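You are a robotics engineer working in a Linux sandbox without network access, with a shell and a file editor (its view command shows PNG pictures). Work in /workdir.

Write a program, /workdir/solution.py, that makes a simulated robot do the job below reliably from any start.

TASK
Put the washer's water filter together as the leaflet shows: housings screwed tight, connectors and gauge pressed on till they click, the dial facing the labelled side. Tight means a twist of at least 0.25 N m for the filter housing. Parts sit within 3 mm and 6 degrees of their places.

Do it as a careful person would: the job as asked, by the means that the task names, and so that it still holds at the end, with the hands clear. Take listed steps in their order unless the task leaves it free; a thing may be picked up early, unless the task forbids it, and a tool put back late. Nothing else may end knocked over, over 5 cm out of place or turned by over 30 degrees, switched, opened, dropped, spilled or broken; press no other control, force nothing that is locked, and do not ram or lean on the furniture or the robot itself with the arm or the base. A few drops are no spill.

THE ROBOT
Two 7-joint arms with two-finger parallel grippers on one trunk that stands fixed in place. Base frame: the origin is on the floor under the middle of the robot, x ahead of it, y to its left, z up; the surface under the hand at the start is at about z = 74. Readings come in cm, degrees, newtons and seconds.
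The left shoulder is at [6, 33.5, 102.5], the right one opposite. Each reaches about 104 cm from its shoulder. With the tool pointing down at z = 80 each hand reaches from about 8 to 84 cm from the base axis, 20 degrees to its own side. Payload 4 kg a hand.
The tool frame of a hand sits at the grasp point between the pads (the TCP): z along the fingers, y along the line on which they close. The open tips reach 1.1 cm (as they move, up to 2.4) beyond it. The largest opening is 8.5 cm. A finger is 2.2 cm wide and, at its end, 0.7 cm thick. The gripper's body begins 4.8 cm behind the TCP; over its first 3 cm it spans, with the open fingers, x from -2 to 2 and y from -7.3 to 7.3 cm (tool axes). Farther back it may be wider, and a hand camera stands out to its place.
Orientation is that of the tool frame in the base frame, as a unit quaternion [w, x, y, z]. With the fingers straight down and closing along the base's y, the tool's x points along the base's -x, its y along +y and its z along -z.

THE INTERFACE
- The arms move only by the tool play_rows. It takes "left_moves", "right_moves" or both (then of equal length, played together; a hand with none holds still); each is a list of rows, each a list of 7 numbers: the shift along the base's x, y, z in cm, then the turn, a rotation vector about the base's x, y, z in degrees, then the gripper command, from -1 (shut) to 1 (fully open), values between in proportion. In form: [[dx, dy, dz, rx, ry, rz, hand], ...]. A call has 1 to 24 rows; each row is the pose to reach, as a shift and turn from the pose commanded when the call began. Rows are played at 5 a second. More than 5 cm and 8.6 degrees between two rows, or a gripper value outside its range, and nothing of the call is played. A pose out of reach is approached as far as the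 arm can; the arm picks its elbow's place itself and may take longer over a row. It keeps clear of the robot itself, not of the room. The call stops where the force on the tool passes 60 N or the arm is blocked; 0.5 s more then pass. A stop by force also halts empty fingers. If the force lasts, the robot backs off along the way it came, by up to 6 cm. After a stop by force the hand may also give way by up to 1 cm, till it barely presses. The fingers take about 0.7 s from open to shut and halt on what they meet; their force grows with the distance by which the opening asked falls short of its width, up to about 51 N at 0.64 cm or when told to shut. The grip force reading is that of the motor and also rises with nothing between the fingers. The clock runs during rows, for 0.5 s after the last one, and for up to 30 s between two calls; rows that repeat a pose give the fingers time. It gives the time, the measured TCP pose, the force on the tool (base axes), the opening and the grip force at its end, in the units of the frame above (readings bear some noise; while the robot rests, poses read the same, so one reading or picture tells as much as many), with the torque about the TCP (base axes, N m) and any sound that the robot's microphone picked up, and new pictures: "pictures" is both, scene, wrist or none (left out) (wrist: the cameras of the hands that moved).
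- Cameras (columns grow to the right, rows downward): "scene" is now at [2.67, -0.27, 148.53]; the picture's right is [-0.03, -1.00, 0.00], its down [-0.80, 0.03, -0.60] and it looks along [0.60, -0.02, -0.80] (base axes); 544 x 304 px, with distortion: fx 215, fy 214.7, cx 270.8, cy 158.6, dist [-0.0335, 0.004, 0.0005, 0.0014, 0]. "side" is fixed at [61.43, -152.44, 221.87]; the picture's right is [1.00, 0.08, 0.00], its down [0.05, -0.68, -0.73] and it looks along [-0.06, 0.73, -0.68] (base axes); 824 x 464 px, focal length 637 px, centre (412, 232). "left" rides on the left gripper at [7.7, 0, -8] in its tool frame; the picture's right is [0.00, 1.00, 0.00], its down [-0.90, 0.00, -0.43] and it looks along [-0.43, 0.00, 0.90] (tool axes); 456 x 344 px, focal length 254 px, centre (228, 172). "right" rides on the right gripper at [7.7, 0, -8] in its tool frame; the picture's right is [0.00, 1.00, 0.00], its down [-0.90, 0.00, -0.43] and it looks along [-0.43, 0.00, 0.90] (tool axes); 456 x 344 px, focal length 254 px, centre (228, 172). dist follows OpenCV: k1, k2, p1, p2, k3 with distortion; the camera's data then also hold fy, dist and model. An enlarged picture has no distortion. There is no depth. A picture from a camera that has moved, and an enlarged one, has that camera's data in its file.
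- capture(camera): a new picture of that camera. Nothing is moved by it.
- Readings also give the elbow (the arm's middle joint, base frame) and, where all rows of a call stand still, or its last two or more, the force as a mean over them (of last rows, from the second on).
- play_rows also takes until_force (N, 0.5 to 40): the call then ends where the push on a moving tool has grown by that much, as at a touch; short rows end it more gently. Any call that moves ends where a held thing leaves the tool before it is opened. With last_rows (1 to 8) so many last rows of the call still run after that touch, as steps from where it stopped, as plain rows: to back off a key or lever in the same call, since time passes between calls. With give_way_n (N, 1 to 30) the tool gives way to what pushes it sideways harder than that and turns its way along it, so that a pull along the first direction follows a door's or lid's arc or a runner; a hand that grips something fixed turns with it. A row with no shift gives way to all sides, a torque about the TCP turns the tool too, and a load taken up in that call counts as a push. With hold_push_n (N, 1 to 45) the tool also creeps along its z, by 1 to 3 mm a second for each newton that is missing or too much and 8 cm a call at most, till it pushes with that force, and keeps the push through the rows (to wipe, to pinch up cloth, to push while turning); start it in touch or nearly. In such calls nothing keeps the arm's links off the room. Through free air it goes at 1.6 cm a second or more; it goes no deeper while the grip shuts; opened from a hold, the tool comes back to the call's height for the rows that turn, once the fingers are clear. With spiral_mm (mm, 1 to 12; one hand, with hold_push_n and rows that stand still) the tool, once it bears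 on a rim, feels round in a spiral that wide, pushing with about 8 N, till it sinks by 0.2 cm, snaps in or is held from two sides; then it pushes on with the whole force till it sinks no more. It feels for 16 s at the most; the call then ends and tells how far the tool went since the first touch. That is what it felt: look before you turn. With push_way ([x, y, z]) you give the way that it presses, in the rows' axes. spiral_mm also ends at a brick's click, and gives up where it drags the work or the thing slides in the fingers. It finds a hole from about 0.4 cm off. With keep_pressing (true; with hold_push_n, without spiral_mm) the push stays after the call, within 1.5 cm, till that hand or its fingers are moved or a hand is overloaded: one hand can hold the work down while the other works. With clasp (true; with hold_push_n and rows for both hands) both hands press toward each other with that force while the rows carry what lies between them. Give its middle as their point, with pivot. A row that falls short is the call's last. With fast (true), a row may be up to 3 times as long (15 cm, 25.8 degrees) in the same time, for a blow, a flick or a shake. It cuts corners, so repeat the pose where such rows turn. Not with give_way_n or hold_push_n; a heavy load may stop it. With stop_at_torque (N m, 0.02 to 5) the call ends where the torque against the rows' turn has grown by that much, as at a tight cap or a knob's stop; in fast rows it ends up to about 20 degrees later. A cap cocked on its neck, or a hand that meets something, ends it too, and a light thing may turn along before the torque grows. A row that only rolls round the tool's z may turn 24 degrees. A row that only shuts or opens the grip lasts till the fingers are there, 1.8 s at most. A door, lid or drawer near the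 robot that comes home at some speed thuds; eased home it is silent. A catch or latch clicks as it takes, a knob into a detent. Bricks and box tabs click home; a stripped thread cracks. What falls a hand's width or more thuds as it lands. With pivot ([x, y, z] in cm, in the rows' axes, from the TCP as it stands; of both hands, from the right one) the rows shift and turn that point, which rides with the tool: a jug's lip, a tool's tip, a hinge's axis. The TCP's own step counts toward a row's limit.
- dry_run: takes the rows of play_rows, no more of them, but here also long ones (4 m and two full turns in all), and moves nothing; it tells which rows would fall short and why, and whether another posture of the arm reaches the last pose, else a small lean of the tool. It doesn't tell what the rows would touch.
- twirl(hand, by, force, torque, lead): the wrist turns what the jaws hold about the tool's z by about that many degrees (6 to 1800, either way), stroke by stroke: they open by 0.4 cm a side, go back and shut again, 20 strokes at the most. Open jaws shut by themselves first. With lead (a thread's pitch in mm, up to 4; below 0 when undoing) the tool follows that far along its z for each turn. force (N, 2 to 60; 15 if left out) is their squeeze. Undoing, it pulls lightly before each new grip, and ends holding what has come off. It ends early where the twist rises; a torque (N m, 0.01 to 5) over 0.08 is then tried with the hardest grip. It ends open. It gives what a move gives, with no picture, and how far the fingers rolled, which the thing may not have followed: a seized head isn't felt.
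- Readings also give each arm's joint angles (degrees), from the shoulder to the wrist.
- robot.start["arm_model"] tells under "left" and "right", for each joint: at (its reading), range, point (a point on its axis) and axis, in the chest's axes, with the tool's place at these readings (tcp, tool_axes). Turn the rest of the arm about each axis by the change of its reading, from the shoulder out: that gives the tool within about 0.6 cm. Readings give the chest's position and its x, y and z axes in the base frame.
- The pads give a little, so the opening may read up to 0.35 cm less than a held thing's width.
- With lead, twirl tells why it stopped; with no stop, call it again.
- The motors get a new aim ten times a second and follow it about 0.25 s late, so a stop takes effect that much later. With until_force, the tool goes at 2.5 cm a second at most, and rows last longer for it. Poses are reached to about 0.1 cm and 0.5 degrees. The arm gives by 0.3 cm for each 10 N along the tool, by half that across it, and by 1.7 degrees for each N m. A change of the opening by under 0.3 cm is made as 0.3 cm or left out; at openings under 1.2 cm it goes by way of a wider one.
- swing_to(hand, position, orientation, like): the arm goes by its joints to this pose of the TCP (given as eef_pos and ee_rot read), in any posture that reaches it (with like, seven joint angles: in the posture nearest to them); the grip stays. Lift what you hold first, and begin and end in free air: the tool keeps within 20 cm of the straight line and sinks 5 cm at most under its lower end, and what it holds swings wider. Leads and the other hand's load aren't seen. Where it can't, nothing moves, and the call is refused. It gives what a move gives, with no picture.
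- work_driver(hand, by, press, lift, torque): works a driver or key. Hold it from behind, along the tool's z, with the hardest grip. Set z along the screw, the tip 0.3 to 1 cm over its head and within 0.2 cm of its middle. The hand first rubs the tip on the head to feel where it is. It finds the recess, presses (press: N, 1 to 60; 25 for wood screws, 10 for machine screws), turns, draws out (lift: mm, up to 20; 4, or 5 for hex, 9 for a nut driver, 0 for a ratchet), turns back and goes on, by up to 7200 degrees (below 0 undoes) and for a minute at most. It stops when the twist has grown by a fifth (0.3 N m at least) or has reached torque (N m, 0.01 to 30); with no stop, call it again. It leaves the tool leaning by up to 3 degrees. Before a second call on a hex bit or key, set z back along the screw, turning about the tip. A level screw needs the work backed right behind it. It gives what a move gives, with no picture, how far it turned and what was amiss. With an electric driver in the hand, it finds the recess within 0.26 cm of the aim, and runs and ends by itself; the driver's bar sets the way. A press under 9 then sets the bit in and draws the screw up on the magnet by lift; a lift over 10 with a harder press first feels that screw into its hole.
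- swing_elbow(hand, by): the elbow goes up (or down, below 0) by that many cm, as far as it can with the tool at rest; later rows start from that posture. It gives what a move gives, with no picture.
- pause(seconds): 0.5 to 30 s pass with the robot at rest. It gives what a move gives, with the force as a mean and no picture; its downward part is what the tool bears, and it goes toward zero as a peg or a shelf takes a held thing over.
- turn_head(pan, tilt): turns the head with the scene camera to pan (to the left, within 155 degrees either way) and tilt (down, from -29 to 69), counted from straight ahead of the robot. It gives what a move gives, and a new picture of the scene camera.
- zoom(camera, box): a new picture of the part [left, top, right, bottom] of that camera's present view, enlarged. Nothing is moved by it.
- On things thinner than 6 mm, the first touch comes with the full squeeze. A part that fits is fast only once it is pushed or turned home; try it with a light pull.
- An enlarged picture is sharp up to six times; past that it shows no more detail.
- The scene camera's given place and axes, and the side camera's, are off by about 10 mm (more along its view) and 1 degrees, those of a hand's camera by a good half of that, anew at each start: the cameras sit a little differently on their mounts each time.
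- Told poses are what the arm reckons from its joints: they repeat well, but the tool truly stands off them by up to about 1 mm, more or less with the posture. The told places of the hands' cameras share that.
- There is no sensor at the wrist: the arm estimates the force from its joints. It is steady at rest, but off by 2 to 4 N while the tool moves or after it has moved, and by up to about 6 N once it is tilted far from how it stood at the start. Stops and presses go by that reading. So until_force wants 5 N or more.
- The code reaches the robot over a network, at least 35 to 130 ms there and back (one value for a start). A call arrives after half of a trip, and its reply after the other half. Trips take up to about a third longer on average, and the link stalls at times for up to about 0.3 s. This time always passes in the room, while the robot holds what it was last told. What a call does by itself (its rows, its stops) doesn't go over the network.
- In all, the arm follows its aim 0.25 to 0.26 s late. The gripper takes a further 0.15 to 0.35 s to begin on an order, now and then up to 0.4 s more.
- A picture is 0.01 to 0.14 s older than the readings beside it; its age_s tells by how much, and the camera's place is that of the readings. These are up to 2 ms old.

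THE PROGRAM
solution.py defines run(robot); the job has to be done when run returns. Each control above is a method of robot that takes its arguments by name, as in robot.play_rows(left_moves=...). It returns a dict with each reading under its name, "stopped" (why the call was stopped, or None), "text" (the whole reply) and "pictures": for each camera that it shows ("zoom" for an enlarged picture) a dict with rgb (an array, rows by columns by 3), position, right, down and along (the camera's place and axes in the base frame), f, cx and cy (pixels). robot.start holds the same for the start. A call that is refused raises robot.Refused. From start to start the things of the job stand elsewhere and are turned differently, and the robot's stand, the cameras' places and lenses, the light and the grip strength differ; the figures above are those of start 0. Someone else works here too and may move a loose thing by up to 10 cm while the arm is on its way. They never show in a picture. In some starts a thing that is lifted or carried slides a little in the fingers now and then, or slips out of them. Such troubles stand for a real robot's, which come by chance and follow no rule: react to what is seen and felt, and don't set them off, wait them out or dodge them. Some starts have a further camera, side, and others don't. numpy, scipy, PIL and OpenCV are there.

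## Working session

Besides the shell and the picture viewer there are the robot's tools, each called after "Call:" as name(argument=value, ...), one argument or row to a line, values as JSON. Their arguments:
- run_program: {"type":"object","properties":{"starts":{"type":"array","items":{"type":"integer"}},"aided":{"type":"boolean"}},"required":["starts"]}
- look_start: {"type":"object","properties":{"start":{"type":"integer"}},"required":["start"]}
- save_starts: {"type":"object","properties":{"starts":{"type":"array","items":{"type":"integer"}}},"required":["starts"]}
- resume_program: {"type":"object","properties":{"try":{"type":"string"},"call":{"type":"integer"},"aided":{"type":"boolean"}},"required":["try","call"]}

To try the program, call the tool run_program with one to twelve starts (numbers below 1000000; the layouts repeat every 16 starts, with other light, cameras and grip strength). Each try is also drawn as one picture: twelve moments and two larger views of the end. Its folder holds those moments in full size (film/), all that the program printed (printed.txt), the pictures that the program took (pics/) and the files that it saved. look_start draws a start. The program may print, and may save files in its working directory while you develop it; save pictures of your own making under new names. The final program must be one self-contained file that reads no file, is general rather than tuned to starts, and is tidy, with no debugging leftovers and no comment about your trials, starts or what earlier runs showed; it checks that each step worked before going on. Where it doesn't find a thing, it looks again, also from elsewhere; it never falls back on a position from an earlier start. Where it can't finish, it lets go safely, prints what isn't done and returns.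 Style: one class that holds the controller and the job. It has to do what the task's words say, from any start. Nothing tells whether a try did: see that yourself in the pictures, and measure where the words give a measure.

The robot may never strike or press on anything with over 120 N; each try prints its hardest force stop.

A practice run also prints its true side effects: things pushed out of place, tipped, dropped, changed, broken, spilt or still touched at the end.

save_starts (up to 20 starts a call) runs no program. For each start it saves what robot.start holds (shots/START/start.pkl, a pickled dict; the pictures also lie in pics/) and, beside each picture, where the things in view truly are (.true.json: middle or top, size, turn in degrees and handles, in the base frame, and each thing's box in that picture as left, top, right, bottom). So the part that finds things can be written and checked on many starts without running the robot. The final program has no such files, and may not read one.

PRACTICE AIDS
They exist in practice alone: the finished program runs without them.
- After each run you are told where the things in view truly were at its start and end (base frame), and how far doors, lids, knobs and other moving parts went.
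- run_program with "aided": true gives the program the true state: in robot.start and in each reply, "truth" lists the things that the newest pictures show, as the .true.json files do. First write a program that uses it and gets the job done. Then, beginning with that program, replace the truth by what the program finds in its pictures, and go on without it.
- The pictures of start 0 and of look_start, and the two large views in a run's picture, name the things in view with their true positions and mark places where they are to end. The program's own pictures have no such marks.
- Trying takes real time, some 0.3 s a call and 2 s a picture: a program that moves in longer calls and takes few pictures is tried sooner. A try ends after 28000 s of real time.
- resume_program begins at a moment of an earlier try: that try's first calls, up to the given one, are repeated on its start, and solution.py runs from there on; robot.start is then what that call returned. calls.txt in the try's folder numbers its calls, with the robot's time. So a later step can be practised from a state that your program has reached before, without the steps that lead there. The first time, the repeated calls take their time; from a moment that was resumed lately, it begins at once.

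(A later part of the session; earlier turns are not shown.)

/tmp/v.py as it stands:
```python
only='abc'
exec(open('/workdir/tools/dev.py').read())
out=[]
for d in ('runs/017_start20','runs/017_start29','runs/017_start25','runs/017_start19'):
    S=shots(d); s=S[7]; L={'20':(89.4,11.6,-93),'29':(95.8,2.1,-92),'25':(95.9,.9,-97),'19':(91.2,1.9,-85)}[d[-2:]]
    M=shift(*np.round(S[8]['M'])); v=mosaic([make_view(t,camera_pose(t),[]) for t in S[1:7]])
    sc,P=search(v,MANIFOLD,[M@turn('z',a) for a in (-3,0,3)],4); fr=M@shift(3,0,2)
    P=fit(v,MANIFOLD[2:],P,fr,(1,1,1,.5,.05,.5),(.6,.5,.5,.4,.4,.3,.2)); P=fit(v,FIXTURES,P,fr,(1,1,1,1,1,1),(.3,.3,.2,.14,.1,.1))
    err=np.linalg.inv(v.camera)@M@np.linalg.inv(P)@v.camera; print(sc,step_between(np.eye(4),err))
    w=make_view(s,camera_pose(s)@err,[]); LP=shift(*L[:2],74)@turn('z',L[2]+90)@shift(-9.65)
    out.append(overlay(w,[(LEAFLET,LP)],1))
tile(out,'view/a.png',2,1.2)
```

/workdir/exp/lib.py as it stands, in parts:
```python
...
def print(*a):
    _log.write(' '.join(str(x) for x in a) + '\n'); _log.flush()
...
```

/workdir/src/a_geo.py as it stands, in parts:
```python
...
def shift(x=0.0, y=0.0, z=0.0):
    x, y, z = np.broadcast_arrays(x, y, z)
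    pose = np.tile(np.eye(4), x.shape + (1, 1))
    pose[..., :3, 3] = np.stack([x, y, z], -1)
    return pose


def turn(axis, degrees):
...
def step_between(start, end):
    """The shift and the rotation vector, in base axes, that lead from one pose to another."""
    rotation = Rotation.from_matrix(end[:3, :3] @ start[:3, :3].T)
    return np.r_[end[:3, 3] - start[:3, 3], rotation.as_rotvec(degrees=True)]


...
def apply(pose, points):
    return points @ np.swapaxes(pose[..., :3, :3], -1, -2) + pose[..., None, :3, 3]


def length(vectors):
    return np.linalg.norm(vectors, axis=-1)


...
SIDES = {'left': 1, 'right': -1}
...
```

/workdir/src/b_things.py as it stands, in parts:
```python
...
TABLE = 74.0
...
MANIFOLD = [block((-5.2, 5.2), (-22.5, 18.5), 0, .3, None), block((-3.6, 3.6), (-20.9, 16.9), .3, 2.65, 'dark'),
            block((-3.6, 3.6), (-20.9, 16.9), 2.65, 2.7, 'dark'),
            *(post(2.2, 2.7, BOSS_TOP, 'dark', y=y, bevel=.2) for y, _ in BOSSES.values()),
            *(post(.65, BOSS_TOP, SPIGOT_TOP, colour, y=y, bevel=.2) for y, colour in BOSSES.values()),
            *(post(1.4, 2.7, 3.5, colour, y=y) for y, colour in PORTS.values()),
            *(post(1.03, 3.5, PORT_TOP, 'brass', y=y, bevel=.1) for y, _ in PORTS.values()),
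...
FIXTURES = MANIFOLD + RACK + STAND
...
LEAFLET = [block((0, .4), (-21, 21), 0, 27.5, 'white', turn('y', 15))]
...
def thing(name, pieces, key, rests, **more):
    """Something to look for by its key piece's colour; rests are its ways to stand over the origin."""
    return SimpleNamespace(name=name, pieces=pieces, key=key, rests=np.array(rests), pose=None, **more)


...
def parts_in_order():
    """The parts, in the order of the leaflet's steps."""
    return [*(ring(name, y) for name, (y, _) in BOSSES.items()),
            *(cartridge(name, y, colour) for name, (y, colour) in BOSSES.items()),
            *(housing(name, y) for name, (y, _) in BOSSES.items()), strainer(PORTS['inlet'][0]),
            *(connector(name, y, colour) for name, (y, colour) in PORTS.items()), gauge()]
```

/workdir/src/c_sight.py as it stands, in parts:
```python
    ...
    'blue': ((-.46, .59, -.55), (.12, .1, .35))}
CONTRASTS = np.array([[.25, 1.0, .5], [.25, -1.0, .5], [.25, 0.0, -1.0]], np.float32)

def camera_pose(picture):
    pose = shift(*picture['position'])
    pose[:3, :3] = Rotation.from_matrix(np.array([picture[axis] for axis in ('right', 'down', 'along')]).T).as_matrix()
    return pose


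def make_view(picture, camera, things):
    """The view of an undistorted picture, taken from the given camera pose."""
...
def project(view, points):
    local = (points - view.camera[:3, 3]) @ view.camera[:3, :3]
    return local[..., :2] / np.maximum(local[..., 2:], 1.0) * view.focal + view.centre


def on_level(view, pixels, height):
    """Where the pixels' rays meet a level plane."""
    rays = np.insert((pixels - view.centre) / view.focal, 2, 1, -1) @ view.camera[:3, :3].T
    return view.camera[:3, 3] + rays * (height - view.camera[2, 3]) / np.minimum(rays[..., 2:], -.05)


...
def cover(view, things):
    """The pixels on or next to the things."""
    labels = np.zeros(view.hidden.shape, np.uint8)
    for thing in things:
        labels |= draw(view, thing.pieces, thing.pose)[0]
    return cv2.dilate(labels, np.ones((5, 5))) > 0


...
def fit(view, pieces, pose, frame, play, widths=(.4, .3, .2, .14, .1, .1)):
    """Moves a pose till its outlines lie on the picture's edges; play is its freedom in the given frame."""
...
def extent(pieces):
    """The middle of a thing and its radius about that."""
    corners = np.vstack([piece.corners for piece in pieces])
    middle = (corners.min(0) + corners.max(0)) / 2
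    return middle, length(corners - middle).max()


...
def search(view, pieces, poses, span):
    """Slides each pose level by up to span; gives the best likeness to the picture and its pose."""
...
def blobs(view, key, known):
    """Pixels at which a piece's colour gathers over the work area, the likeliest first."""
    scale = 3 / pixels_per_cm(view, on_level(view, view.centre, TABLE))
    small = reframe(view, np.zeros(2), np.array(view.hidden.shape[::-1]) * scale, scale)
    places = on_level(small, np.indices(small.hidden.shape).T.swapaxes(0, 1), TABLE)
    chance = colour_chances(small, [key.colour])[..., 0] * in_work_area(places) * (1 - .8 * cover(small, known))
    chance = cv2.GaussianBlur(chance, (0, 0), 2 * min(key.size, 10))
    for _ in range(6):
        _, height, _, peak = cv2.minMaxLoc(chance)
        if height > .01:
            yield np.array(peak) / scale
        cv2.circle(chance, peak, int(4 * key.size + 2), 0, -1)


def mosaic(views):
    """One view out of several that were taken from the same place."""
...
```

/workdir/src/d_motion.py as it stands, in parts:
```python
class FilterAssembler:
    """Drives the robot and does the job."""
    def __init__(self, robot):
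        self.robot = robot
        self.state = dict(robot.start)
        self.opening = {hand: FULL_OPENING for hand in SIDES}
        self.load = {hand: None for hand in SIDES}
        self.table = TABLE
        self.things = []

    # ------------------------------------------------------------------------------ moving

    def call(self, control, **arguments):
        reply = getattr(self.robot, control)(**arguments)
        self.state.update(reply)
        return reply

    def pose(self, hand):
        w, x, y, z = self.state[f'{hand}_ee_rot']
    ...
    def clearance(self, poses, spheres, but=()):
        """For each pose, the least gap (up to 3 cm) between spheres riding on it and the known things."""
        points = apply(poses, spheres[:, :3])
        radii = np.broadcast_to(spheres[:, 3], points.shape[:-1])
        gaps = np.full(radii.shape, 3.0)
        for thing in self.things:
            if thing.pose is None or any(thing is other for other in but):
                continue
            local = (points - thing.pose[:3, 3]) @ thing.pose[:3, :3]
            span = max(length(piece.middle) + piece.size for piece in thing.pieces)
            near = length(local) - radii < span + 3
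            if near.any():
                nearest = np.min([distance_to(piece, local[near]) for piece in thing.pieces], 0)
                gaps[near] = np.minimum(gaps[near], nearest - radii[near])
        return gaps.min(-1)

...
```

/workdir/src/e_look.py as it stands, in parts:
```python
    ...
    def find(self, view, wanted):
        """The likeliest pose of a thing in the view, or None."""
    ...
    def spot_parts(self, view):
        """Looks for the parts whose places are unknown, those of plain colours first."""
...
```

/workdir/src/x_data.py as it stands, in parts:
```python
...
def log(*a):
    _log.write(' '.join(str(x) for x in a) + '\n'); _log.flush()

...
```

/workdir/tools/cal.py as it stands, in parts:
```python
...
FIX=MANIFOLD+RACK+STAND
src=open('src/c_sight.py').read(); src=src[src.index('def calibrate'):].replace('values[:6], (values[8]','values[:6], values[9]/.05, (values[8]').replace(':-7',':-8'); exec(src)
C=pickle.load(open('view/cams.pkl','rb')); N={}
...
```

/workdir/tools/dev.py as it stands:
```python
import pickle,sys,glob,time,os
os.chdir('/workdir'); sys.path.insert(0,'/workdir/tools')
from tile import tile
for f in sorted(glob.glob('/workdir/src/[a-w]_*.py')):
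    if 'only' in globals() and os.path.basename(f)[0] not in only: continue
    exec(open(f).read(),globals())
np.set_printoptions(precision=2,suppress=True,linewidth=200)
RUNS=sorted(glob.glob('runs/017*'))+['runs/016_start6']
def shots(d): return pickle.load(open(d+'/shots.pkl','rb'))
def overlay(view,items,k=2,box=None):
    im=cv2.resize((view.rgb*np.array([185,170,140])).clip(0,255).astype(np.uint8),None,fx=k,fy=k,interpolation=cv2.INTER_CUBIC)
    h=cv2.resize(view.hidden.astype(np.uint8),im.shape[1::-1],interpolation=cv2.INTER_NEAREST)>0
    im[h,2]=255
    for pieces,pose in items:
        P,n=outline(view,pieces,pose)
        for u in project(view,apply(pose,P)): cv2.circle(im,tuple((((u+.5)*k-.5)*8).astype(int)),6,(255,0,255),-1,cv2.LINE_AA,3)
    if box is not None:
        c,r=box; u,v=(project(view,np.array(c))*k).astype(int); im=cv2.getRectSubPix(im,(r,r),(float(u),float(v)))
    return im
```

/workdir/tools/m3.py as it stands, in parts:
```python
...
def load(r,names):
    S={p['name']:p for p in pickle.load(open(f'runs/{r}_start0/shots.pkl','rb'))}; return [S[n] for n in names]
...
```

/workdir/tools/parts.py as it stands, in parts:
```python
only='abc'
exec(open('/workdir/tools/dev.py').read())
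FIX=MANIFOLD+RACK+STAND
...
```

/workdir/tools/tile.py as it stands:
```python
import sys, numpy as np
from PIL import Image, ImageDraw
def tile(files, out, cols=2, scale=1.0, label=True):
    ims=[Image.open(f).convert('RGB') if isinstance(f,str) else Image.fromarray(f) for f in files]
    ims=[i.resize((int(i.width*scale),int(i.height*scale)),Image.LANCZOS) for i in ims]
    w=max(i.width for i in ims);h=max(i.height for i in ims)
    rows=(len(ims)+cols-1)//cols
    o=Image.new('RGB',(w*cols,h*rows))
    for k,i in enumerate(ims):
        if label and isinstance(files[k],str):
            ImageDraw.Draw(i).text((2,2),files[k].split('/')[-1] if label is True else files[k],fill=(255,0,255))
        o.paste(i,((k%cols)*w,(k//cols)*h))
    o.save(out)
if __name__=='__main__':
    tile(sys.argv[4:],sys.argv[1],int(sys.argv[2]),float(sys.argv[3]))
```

View /workdir/start0/pics/000_scene.png

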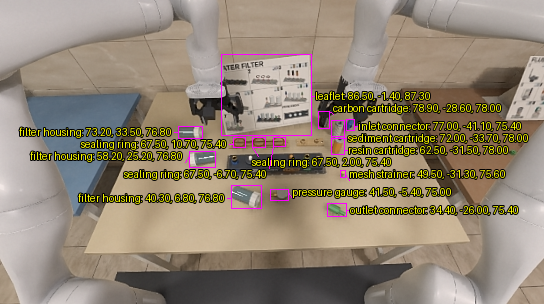

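View /workdir/view/a.png

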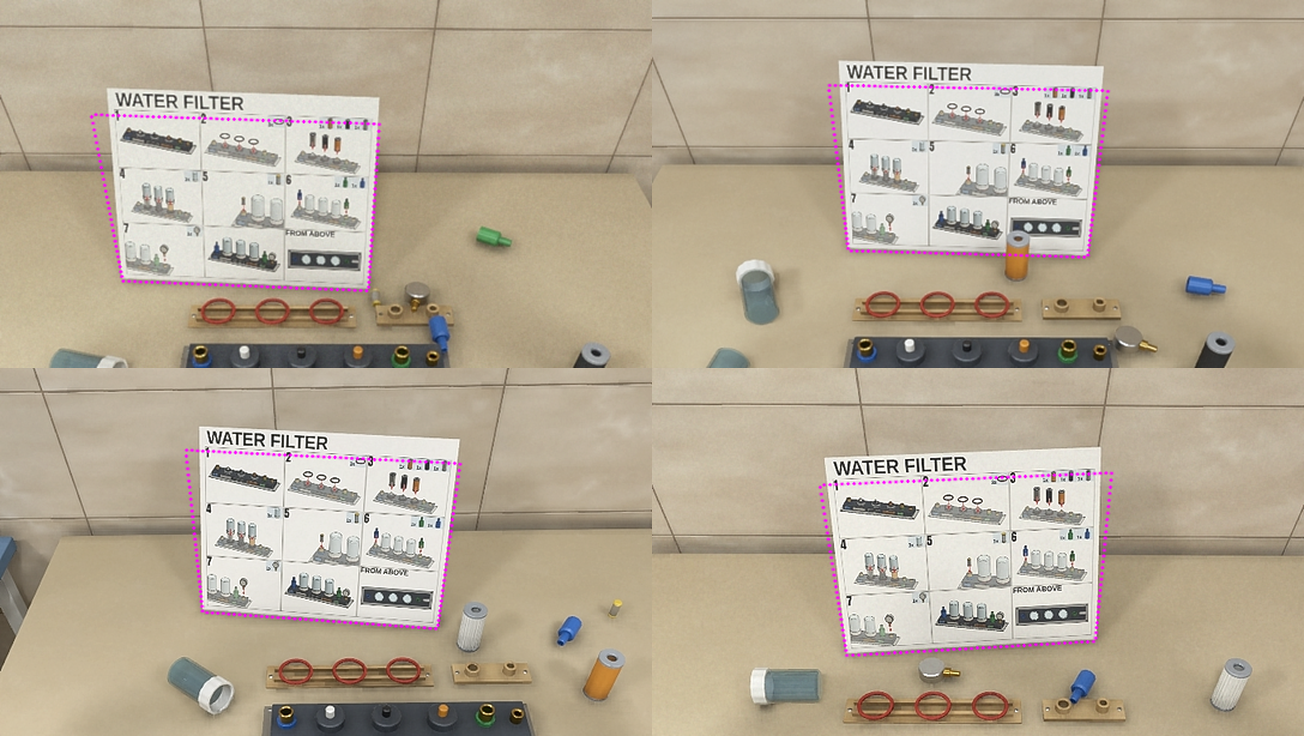

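```bash
cd /workdir; sed -i "s/^LEAFLET = .*/LEAFLET = [block((0, .4), (-21, 21), 0, 32.5, 'white', turn('y', 35))]/" src/b_things.py; python /tmp/v.py; python - <<'E'
import json,glob
for f in sorted(glob.glob('shots/*/pics/*scene.true.json'))[:16]:
    t=json.load(open(f)); t=t if isinstance(t,list) else t.get('things',t)
    print(f.split('/')[1],[ (x['centre'],x['size'],x.get('yaw')) for x in t if x['name']=='leaflet'])
E
```

```text
0.9441328644752502 [ 0.93 -0.07  0.38  0.41  0.54 -0.04]
0.9084265232086182 [ 0.11  0.49  1.35  0.19 -0.26 -0.24]
0.9371296167373657 [-0.27  0.24  0.06 -0.11 -0.33  0.59]
0.8216938376426697 [-0.18 -0.31  2.69  0.45  0.14 -0.14]
0 [([86.5, -1.4, 87.3], [42.0, 19.3, 26.5], -79.0)]
1 []
10 []
11 []
12 []
13 []
14 []
15 []
2 []
3 []
4 [([89.5, 11.6, 87.3], [42.0, 19.3, 26.5], -93.0)]
5 []
6 []
7 []
8 []
9 []
```

View /workdir/view/a.png

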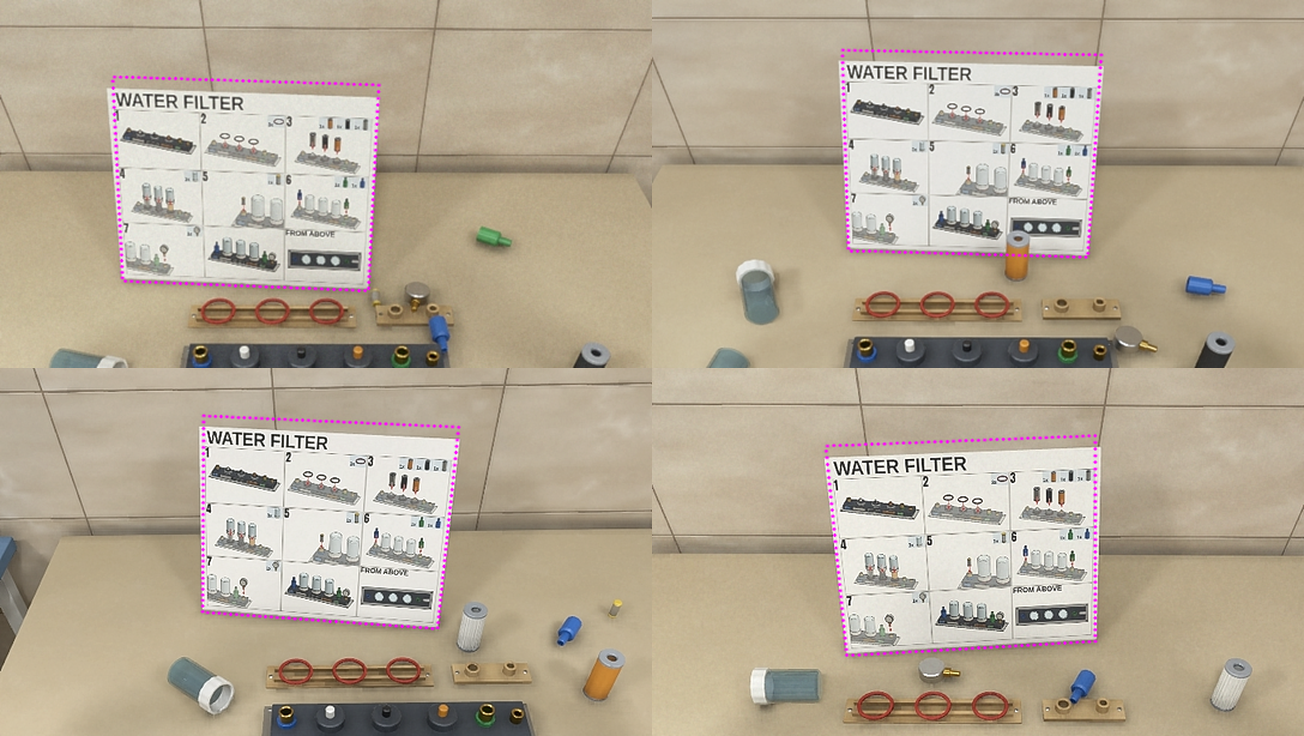

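```bash
cd /workdir; sed -i "s/^LEAFLET = .*/LEAFLET = [block((0, .4), (-21, 21), 0, 30.5, 'white', turn('y', 30))]/" src/b_things.py
python - <<'E'
import re
s=open('src/d_motion.py').read()
old=s[s.index("        self.load = {hand"):s.index("    # ------------------------------------------------------------------------------ moving")]
new='''        self.load = {hand: None for hand in SIDES}
        self.mount_error = {camera: np.eye(4) for camera in (*SIDES, 'head')}
        self.table = TABLE
        self.manifold = thing('manifold', FIXTURES, MANIFOLD[2], turn('z', np.arange(-12, 13, 3)))
        self.leaflet = thing('leaflet', LEAFLET, LEAFLET[0], turn('z', np.arange(-24, 25, 3)))
        self.parts = parts_in_order()

    def known(self):
        return [thing for thing in (self.manifold, self.leaflet, *self.parts) if thing.pose is not None]

'''
s=s.replace(old,new)
s=s.replace('''        for thing in self.things:
            if thing.pose is None or any(thing is other for other in but):''','''        for thing in self.known():
            if any(thing is other for other in but):''')
open('src/d_motion.py','w').write(s)
s=open('src/c_sight.py').read()
s=s.replace("CONTRASTS = ","LIKENESS, SURE_LIKENESS = .4, .65\nCONTRASTS = ")
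open('src/c_sight.py','w').write(s)
E
cat > /tmp/h.py <<'E'
only='abcde'
exec(open('/workdir/tools/dev.py').read())
out=[]
for d in RUNS:
    S=shots(d); truth=S[0]['truth']
    A=FilterAssembler(SimpleNamespace(start={}))
    t0=time.time()
    M=shift(*np.round(S[8]['M'])); v=mosaic([make_view(t,camera_pose(t),[]) for t in S[1:7]])
    P=A.find(v,A.manifold); t1=time.time(); fr=P@shift(3,0,2)
    P=fit(v,MANIFOLD[2:],P,fr,(1,1,1,.5,.05,.5),(.6,.5,.5,.4,.4,.3,.2)); P=fit(v,FIXTURES,P,fr,(1,1,1,1,1,1),(.3,.3,.2,.14,.1,.1))
    err=np.linalg.inv(v.camera)@M@np.linalg.inv(P)@v.camera
    A.manifold.pose=M
    v=mosaic([make_view(t,camera_pose(t)@err,A.known()) for t in S[1:7]])
    A.leaflet.pose=A.find(v,A.leaflet); t2=time.time()
    v.hidden|=cover(v,[A.leaflet]) if A.leaflet.pose is not None else False
    A.spot_parts(v); t3=time.time()
    print(d,'times',round(t1-t0,1),round(t2-t1,1),round(t3-t2,1),'leaflet',None if A.leaflet.pose is None else step_between(np.eye(4),A.leaflet.pose))
    res=[]
    for p in A.parts:
        if p.pose is None: res.append(p.name+' MISSING'); continue
        c=apply(p.pose,extent(p.pieces)[0][None])[0]
        word={'ring':'ring','housing':'housing'}.get(p.kind,p.name)
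        cand=[t for t in truth if word in t['name']]
        if not cand: res.append(p.name+' notruth'); continue
        t=min(cand,key=lambda t:length(c-t['centre']))
        e=c-t['centre']
        if length(e)>.5: res.append(f'{p.name} {e}')
    print('   ',res)
    out.append(overlay(v,[(t.pieces,t.pose) for t in A.known()[1:]],1))
tile(out[:6],'view/a.png',2,.6);tile(out[6:],'view/b.png',2,.6)
E
time python /tmp/h.py
```

```text
Traceback (most recent call last):
  File "/tmp/h.py", line 2, in <module>
    exec(open('/workdir/tools/dev.py').read())
    ~~~~^^^^^^^^^^^^^^^^^^^^^^^^^^^^^^^^^^^^^^
  File "<string>", line 6, in <module>
  File "<string>", line 4
    def look(self, hand):
IndentationError: unexpected indent

real	0m0.394s
user	0m0.532s
sys	0m0.047s
```

```bash
cd /workdir; python - <<'E'
s=open('tools/dev.py').read()
old=s[s.index("for f in sorted"):s.index("np.set_print")]
new='''_src=''.join(open(f).read() for f in sorted(glob.glob('/workdir/src/[a-w]_*.py')) if 'only' not in globals() or os.path.basename(f)[0] in only)
open('/tmp/_src.py','w').write(_src); exec(compile(_src,'/tmp/_src.py','exec'),globals())
'''
open('tools/dev.py','w').write(s.replace(old,new))
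E
time python /tmp/h.py
```

```text
Traceback (most recent call last):
  File "/tmp/h.py", line 9, in <module>
    P=A.find(v,A.manifold); t1=time.time(); fr=P@shift(3,0,2)
                                               ~^~~~~~~~~~~~~
ValueError: matmul: Input operand 0 does not have enough dimensions (has 0, gufunc core with signature (n?,k),(k,m?)->(n?,m?) requires 1)

real	0m1.295s
user	0m1.308s
sys	0m0.178s
```

```bash
cd /workdir; cat > /tmp/h2.py <<'E'
only='abcde'
exec(open('/workdir/tools/dev.py').read())
d=RUNS[0]
S=shots(d); truth=S[0]['truth']
A=FilterAssembler(SimpleNamespace(start={}))
v=mosaic([make_view(t,camera_pose(t),[]) for t in S[1:7]])
print(S[8]['M'], v.rgb.dtype)
for px in blobs(v,A.manifold.key,[]):
    print(px,on_level(v,px,76.7))
    poses=[shift(*on_level(v,px,76.7)-(0,-2,2.7))@r for r in A.manifold.rests]
    sc,P=search(v,FIXTURES,poses,10); print(sc,step_between(np.eye(4),P))
    sc,P=search(v,MANIFOLD,poses,10); print(sc,step_between(np.eye(4),P))
tile([overlay(v,[],1)],'view/a.png',1,.8)
E
python /tmp/h2.py
```

```text
[56. -3. 74.] float32
[ 87.78 399.26] [41.03 64.6  76.7 ]
0.07152445614337921 [43.38 61.87 74.    0.    0.    9.  ]
0.0987381562590599 [39.66 62.42 74.    0.    0.   -6.  ]
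[509.69 209.54] [65.01 28.65 76.7 ]
0.22557860612869263 [58.8 19.9 74.   0.   0.  -3. ]
0.2088688760995865 [58.99 19.88 74.    0.    0.   -6.  ]
[229.36 229.36] [62.1 59.6 76.7]
0.08849377930164337 [51.48 62.53 74.    0.    0.   12.  ]
0.10706667602062225 [52.66 62.68 74.    0.    0.   12.  ]
```

View /workdir/view/a.png

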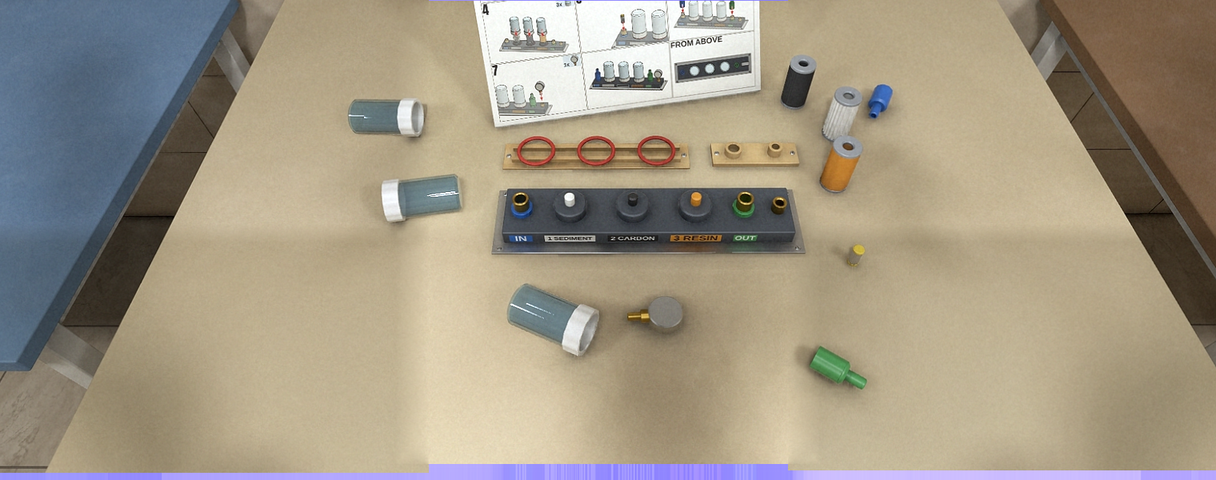

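```bash
cd /workdir; sed -i 's/np.indices(small.hidden.shape).T.swapaxes(0, 1)/np.indices(small.hidden.shape[::-1]).T/' src/c_sight.py; time python /tmp/h.py
```

```text
runs/017_start16 times 0.5 1.2 2.1 leaflet [77.86 -4.77 75.2   0.   -0.01  9.99]
    ['sealing ring of the carbon stage MISSING', 'sealing ring of the resin stage MISSING']
runs/017_start17 times 0.4 1.3 2.1 leaflet [80.58 10.91 75.2  -0.03 -0.   16.5 ]
    ['sealing ring of the carbon stage MISSING', 'sealing ring of the resin stage MISSING']
runs/017_start18 times 0.4 1.3 2.6 leaflet [ 89.04  -1.91  75.2    0.01  -0.01 -10.95]
    ['sealing ring of the sediment stage MISSING', 'sealing ring of the carbon stage MISSING', 'sealing ring of the resin stage MISSING']
runs/017_start19 times 0.4 1.3 1.8 leaflet [82.24 -1.35 75.2  -0.   -0.01  3.89]
    ['sealing ring of the carbon stage [ 1.08  0.12 -1.15]', 'sealing ring of the resin stage [ 1.05 -0.04 -1.15]']
runs/017_start20 times 1.3 1.3 2.4 leaflet [81.85 14.06 74.   -0.04 -0.   -3.4 ]
    ['sealing ring of the sediment stage MISSING', 'sealing ring of the carbon stage MISSING', 'sealing ring of the resin stage MISSING', 'gauge [-14.64   6.19   2.18]']
runs/017_start23 times 0.4 1.3 1.9 leaflet [84.84  0.97 75.2  -0.   -0.    3.6 ]
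    ['sealing ring of the sediment stage [ 1.17  0.42 -1.15]', 'sealing ring of the carbon stage [ 1.16  0.27 -1.15]', 'sealing ring of the resin stage [ 1.09  0.08 -1.15]']
runs/017_start24 times 0.4 1.3 3.1 leaflet [87.03 -4.89 75.2  -0.01  0.01 -0.23]
    ['sealing ring of the sediment stage [ 1.24  0.11 -1.15]', 'sealing ring of the resin stage MISSING', 'sediment cartridge [ 1.92 -0.83 -2.11]', 'carbon cartridge [ 2.16  0.21 -2.11]']
runs/017_start25 times 0.4 1.3 2.5 leaflet [87.12  3.94 75.2   0.02 -0.   -7.49]
    ['sealing ring of the sediment stage MISSING', 'sealing ring of the carbon stage MISSING', 'sealing ring of the resin stage MISSING']
runs/017_start26 times 0.5 1.3 2.4 leaflet [69.22  2.37 75.2  -0.02  0.01  0.76]
    ['sealing ring of the sediment stage MISSING', 'sealing ring of the carbon stage MISSING', 'sealing ring of the resin stage MISSING', 'sediment cartridge [-55.5  -33.48  -2.11]']
runs/017_start28 times 0.4 1.2 2.3 leaflet [82.04  0.72 75.2   0.01  0.   -0.73]
    ['sealing ring of the sediment stage [ 1.07 -0.12 -1.15]', 'sealing ring of the carbon stage MISSING', 'sealing ring of the resin stage MISSING']
runs/017_start29 times 0.4 1.2 2.3 leaflet [69.08 -1.12 75.2   0.07  0.03  0.49]
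    ['sealing ring of the sediment stage MISSING', 'sealing ring of the carbon stage MISSING', 'sealing ring of the resin stage MISSING', 'resin cartridge MISSING']
runs/017_start31 times 0.4 1.2 2.0 leaflet [89.06 -8.55 75.2   0.02 -0.    7.59]
    ['sealing ring of the sediment stage MISSING', 'sealing ring of the carbon stage MISSING', 'sealing ring of the resin stage MISSING']
runs/016_start6 times 0.4 1.2 2.0 leaflet [82.59  2.98 75.2   0.01  0.01 -0.37]
    ['sealing ring of the sediment stage [ 1.12  0.31 -1.15]', 'sealing ring of the carbon stage MISSING', 'sealing ring of the resin stage MISSING']
real	0m55.999s
user	0m54.172s
sys	0m0.588s
```

```bash
cd /workdir; cat > /tmp/h2.py <<'E'
only='abcde'
exec(open('/workdir/tools/dev.py').read())
import pickle
V={}
for d in RUNS:
    S=shots(d); truth=S[0]['truth']
    A=FilterAssembler(SimpleNamespace(start={}))
    M=shift(*np.round(S[8]['M'])); v=mosaic([make_view(t,camera_pose(t),[]) for t in S[1:7]])
    P=A.find(v,A.manifold); fr=P@shift(3,0,2)
    P=fit(v,MANIFOLD[2:],P,fr,(1,1,1,.5,.05,.5),(.6,.5,.5,.4,.4,.3,.2)); P=fit(v,FIXTURES,P,fr,(1,1,1,1,1,1),(.3,.3,.2,.14,.1,.1))
    err=np.linalg.inv(v.camera)@M@np.linalg.inv(P)@v.camera
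    A.manifold.pose=M
    v=mosaic([make_view(t,camera_pose(t)@err,A.known()) for t in S[1:7]])
    V[d]=(v,M,truth,err)
    R=A.parts[0]; sh=[]
    for t in truth:
        if 'ring' in t['name']:
            P=shift(*t['centre'][:2],75.2)
            a=np.linspace(0,6.28,60); pts=apply(P,np.c_[2.5*np.cos(a),2.5*np.sin(a),np.full(60,.3)])
            u=project(v,pts).round().astype(int); c=np.log((v.rgb[u[:,1],u[:,0]]+.06)/1.06)
            sh.append(np.c_[c[:,0]-c[:,1],c[:,2]-c[:,1],c[:,1]])
            sc,Q=search(v,R.pieces,[P],2); print(round(sc,2),step_between(P,Q)[:2],end=' ')
    sh=np.vstack(sh); print(np.median(sh,0),sh.std(0))
pickle.dump(V,open('view/heads.pkl','wb'))
E
python /tmp/h2.py
```

```text
1.07 [0. 0.] 1.06 [0. 0.] 1.07 [0. 0.] [ 0.76  0.04 -0.82] [0.06 0.03 0.09]
1.05 [ 0. -0.] 1.06 [0. 0.] 1.06 [0. 0.] [ 0.74  0.02 -0.82] [0.05 0.03 0.06]
1.05 [ 0. -0.] 1.05 [ 0. -0.] 1.05 [0. 0.] [ 0.73  0.02 -0.85] [0.05 0.03 0.06]
1.07 [-0. -0.] 1.06 [-0. -0.] 1.07 [-0.  0.] [ 0.74  0.04 -0.81] [0.05 0.02 0.08]
1.05 [-0.  0.] 1.05 [-0.  0.] 1.05 [-0.  0.] [ 0.72  0.02 -0.83] [0.04 0.02 0.07]
1.06 [0. 0.] 1.06 [0. 0.] 1.07 [ 0. -0.] [ 0.74  0.04 -0.83] [0.06 0.03 0.1 ]
1.06 [0. 0.] 1.06 [0. 0.] 1.07 [0. 0.] [ 0.75  0.03 -0.86] [0.05 0.03 0.08]
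1.06 [-0. -0.] 1.05 [-0.  0.] 1.06 [-0.  0.] [ 0.74  0.04 -0.86] [0.04 0.02 0.06]
1.05 [-0. -0.] 1.06 [-0. -0.] 1.06 [-0. -0.] [ 0.74  0.02 -0.83] [0.04 0.02 0.06]
1.07 [-0.  0.] 1.06 [-0. -0.] 1.07 [-0.  0.] [ 0.72  0.03 -0.79] [0.05 0.02 0.08]
1.04 [0. 0.] 1.06 [0. 0.] 1.05 [ 0. -0.] [ 0.74  0.01 -0.83] [0.04 0.03 0.06]
1.04 [-0. -0.] 1.03 [-0.  0.] 1.05 [-0.  0.] [ 0.72  0.01 -0.87] [0.05 0.03 0.08]
1.06 [0. 0.] 1.07 [0. 0.] 1.07 [ 0. -0.] [ 0.75  0.03 -0.81] [0.05 0.02 0.08]
```

```bash
cd /workdir; cat tools/cal.py; python - <<'E'
import pickle
for n in (18,20,29,31):
    S=pickle.load(open(f'runs/017_start{n}/shots.pkl','rb'))
    print(n,S[8]['M'].round(1))
    for t in S[0]['truth']:
        if any(w in t['name'] for w in ('strainer','gauge','inlet')): print('  ',t)
E
```

```text
only='abc'
exec(open('/workdir/tools/dev.py').read())
FIX=MANIFOLD+RACK+STAND
src=open('src/c_sight.py').read(); src=src[src.index('def calibrate'):].replace('values[:6], (values[8]','values[:6], values[9]/.05, (values[8]').replace(':-7',':-8'); exec(src)
C=pickle.load(open('view/cams.pkl','rb')); N={}
for name,pcs in (('all',FIX),):
  E=[];Z=[]
  for d in RUNS:
    S=shots(d)
    for h in SIDES:
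        V=[]
        for s in S:
            if 'cal' not in s['name'] or s['cam']!=h: continue
            M=shift(*np.round(s['M']))
            F=SimpleNamespace(pieces=fingers(8.0),pose=s[h+'_pose'])
            v=make_view(s,camera_pose(s),[F,SimpleNamespace(pieces=FIX,pose=M)]); v.hidden=cover(v,[F]); v.told=v.camera; V.append(v)
        V=[V[2],V[0],V[1]]+V[3:]
        err=np.eye(4); Mx=M@shift(1.5,-1); sight={}
        for k in list(range(len(V)))*2:
            v=V[k]; v.camera=v.told@err
            P=search(v,MANIFOLD,[Mx@shift(z=z) for z in (np.arange(-2.5,2.6,.5) if not sight else (0,))],3)[1] if k not in sight else Mx
            fr=shift(*on_level(v,v.centre,77))
            P=fit(v,MANIFOLD[2:],P,fr,(1,1,1,.5,.05,.5),(.6,.5,.5,.4,.4,.3,.2))
            P=fit(v,pcs,P,fr,(1,1,1,1,1,1),(.3,.3,.2,.14,.1,.1))
            sight[k]=v.told,v.told@np.linalg.inv(v.camera)@P
            err,Mx,res=calibrate(list(sight.values()))
        E.append(np.r_[step_between(twist(C[d,h]),err),step_between(M,Mx)[[0,1,2,5]],res]); N[d,h]=err,Mx
        if res>.08 or d[-2:]=='20': print(d[-2:],h[0],len(sight),E[-1],step_between(np.eye(4),err))
  print(name,'mean',np.mean(E,0),'\n std',np.std(E,0))
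pickle.dump(N,open('view/cams2.pkl','wb'))
18 [61. -8. 74.]
   {'name': 'mesh strainer', 'centre': [68.2, -16.2, 74.7], 'size': [1.4, 1.4, 3.2], 'yaw': 91.0, 'tilt': 90, 'foot_top_z': [73.9, 75.5]}
   {'name': 'inlet connector', 'centre': [59.9, -35.5, 75.4], 'size': [2.8, 2.8, 6.0], 'yaw': 86.0, 'tilt': 90, 'foot_top_z': [74.0, 76.8]}
   {'name': 'pressure gauge', 'centre': [85.6, -38.9, 75.0], 'size': [4.2, 2.0, 6.7], 'yaw': -75.0, 'tilt': 90, 'foot_top_z': [74.0, 76.0]}
20 [61.  2. 74.]
   {'name': 'mesh strainer', 'centre': [76.2, -9.9, 74.7], 'size': [1.4, 1.4, 3.2], 'yaw': 91.0, 'tilt': 90, 'foot_top_z': [73.9, 75.5]}
   {'name': 'inlet connector', 'centre': [67.4, -19.5, 75.4], 'size': [2.8, 2.8, 6.0], 'yaw': 93.0, 'tilt': 90, 'foot_top_z': [73.6, 77.2]}
   {'name': 'pressure gauge', 'centre': [75.5, -16.4, 75.5], 'size': [4.2, 2.0, 6.7], 'yaw': 77.0, 'tilt': 98, 'foot_top_z': [74.0, 76.9]}
29 [61.  2. 74.]
   {'name': 'mesh strainer', 'centre': [45.8, -31.2, 75.6], 'size': [1.4, 1.4, 3.2], 'yaw': -79.0, 'tilt': 0, 'foot_top_z': [74.0, 77.2]}
   {'name': 'inlet connector', 'centre': [76.7, -36.8, 75.4], 'size': [2.8, 2.8, 6.0], 'yaw': -103.0, 'tilt': 90, 'foot_top_z': [74.0, 76.8]}
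   {'name': 'pressure gauge', 'centre': [65.1, -23.5, 75.1], 'size': [4.2, 2.0, 6.7], 'yaw': 158.0, 'tilt': 86, 'foot_top_z': [73.7, 76.4]}
31 [61.  -8.1 74. ]
   {'name': 'mesh strainer', 'centre': [54.1, -11.2, 74.7], 'size': [1.4, 1.4, 3.2], 'yaw': -90.0, 'tilt': 90, 'foot_top_z': [73.7, 75.7]}
   {'name': 'inlet connector', 'centre': [56.4, -52.5, 75.4], 'size': [2.8, 2.8, 6.0], 'yaw': -96.0, 'tilt': 90, 'foot_top_z': [74.0, 76.8]}
   {'name': 'pressure gauge', 'centre': [46.1, -4.8, 75.0], 'size': [4.2, 2.0, 6.7], 'yaw': -136.0, 'tilt': 90, 'foot_top_z': [74.0, 76.0]}
```

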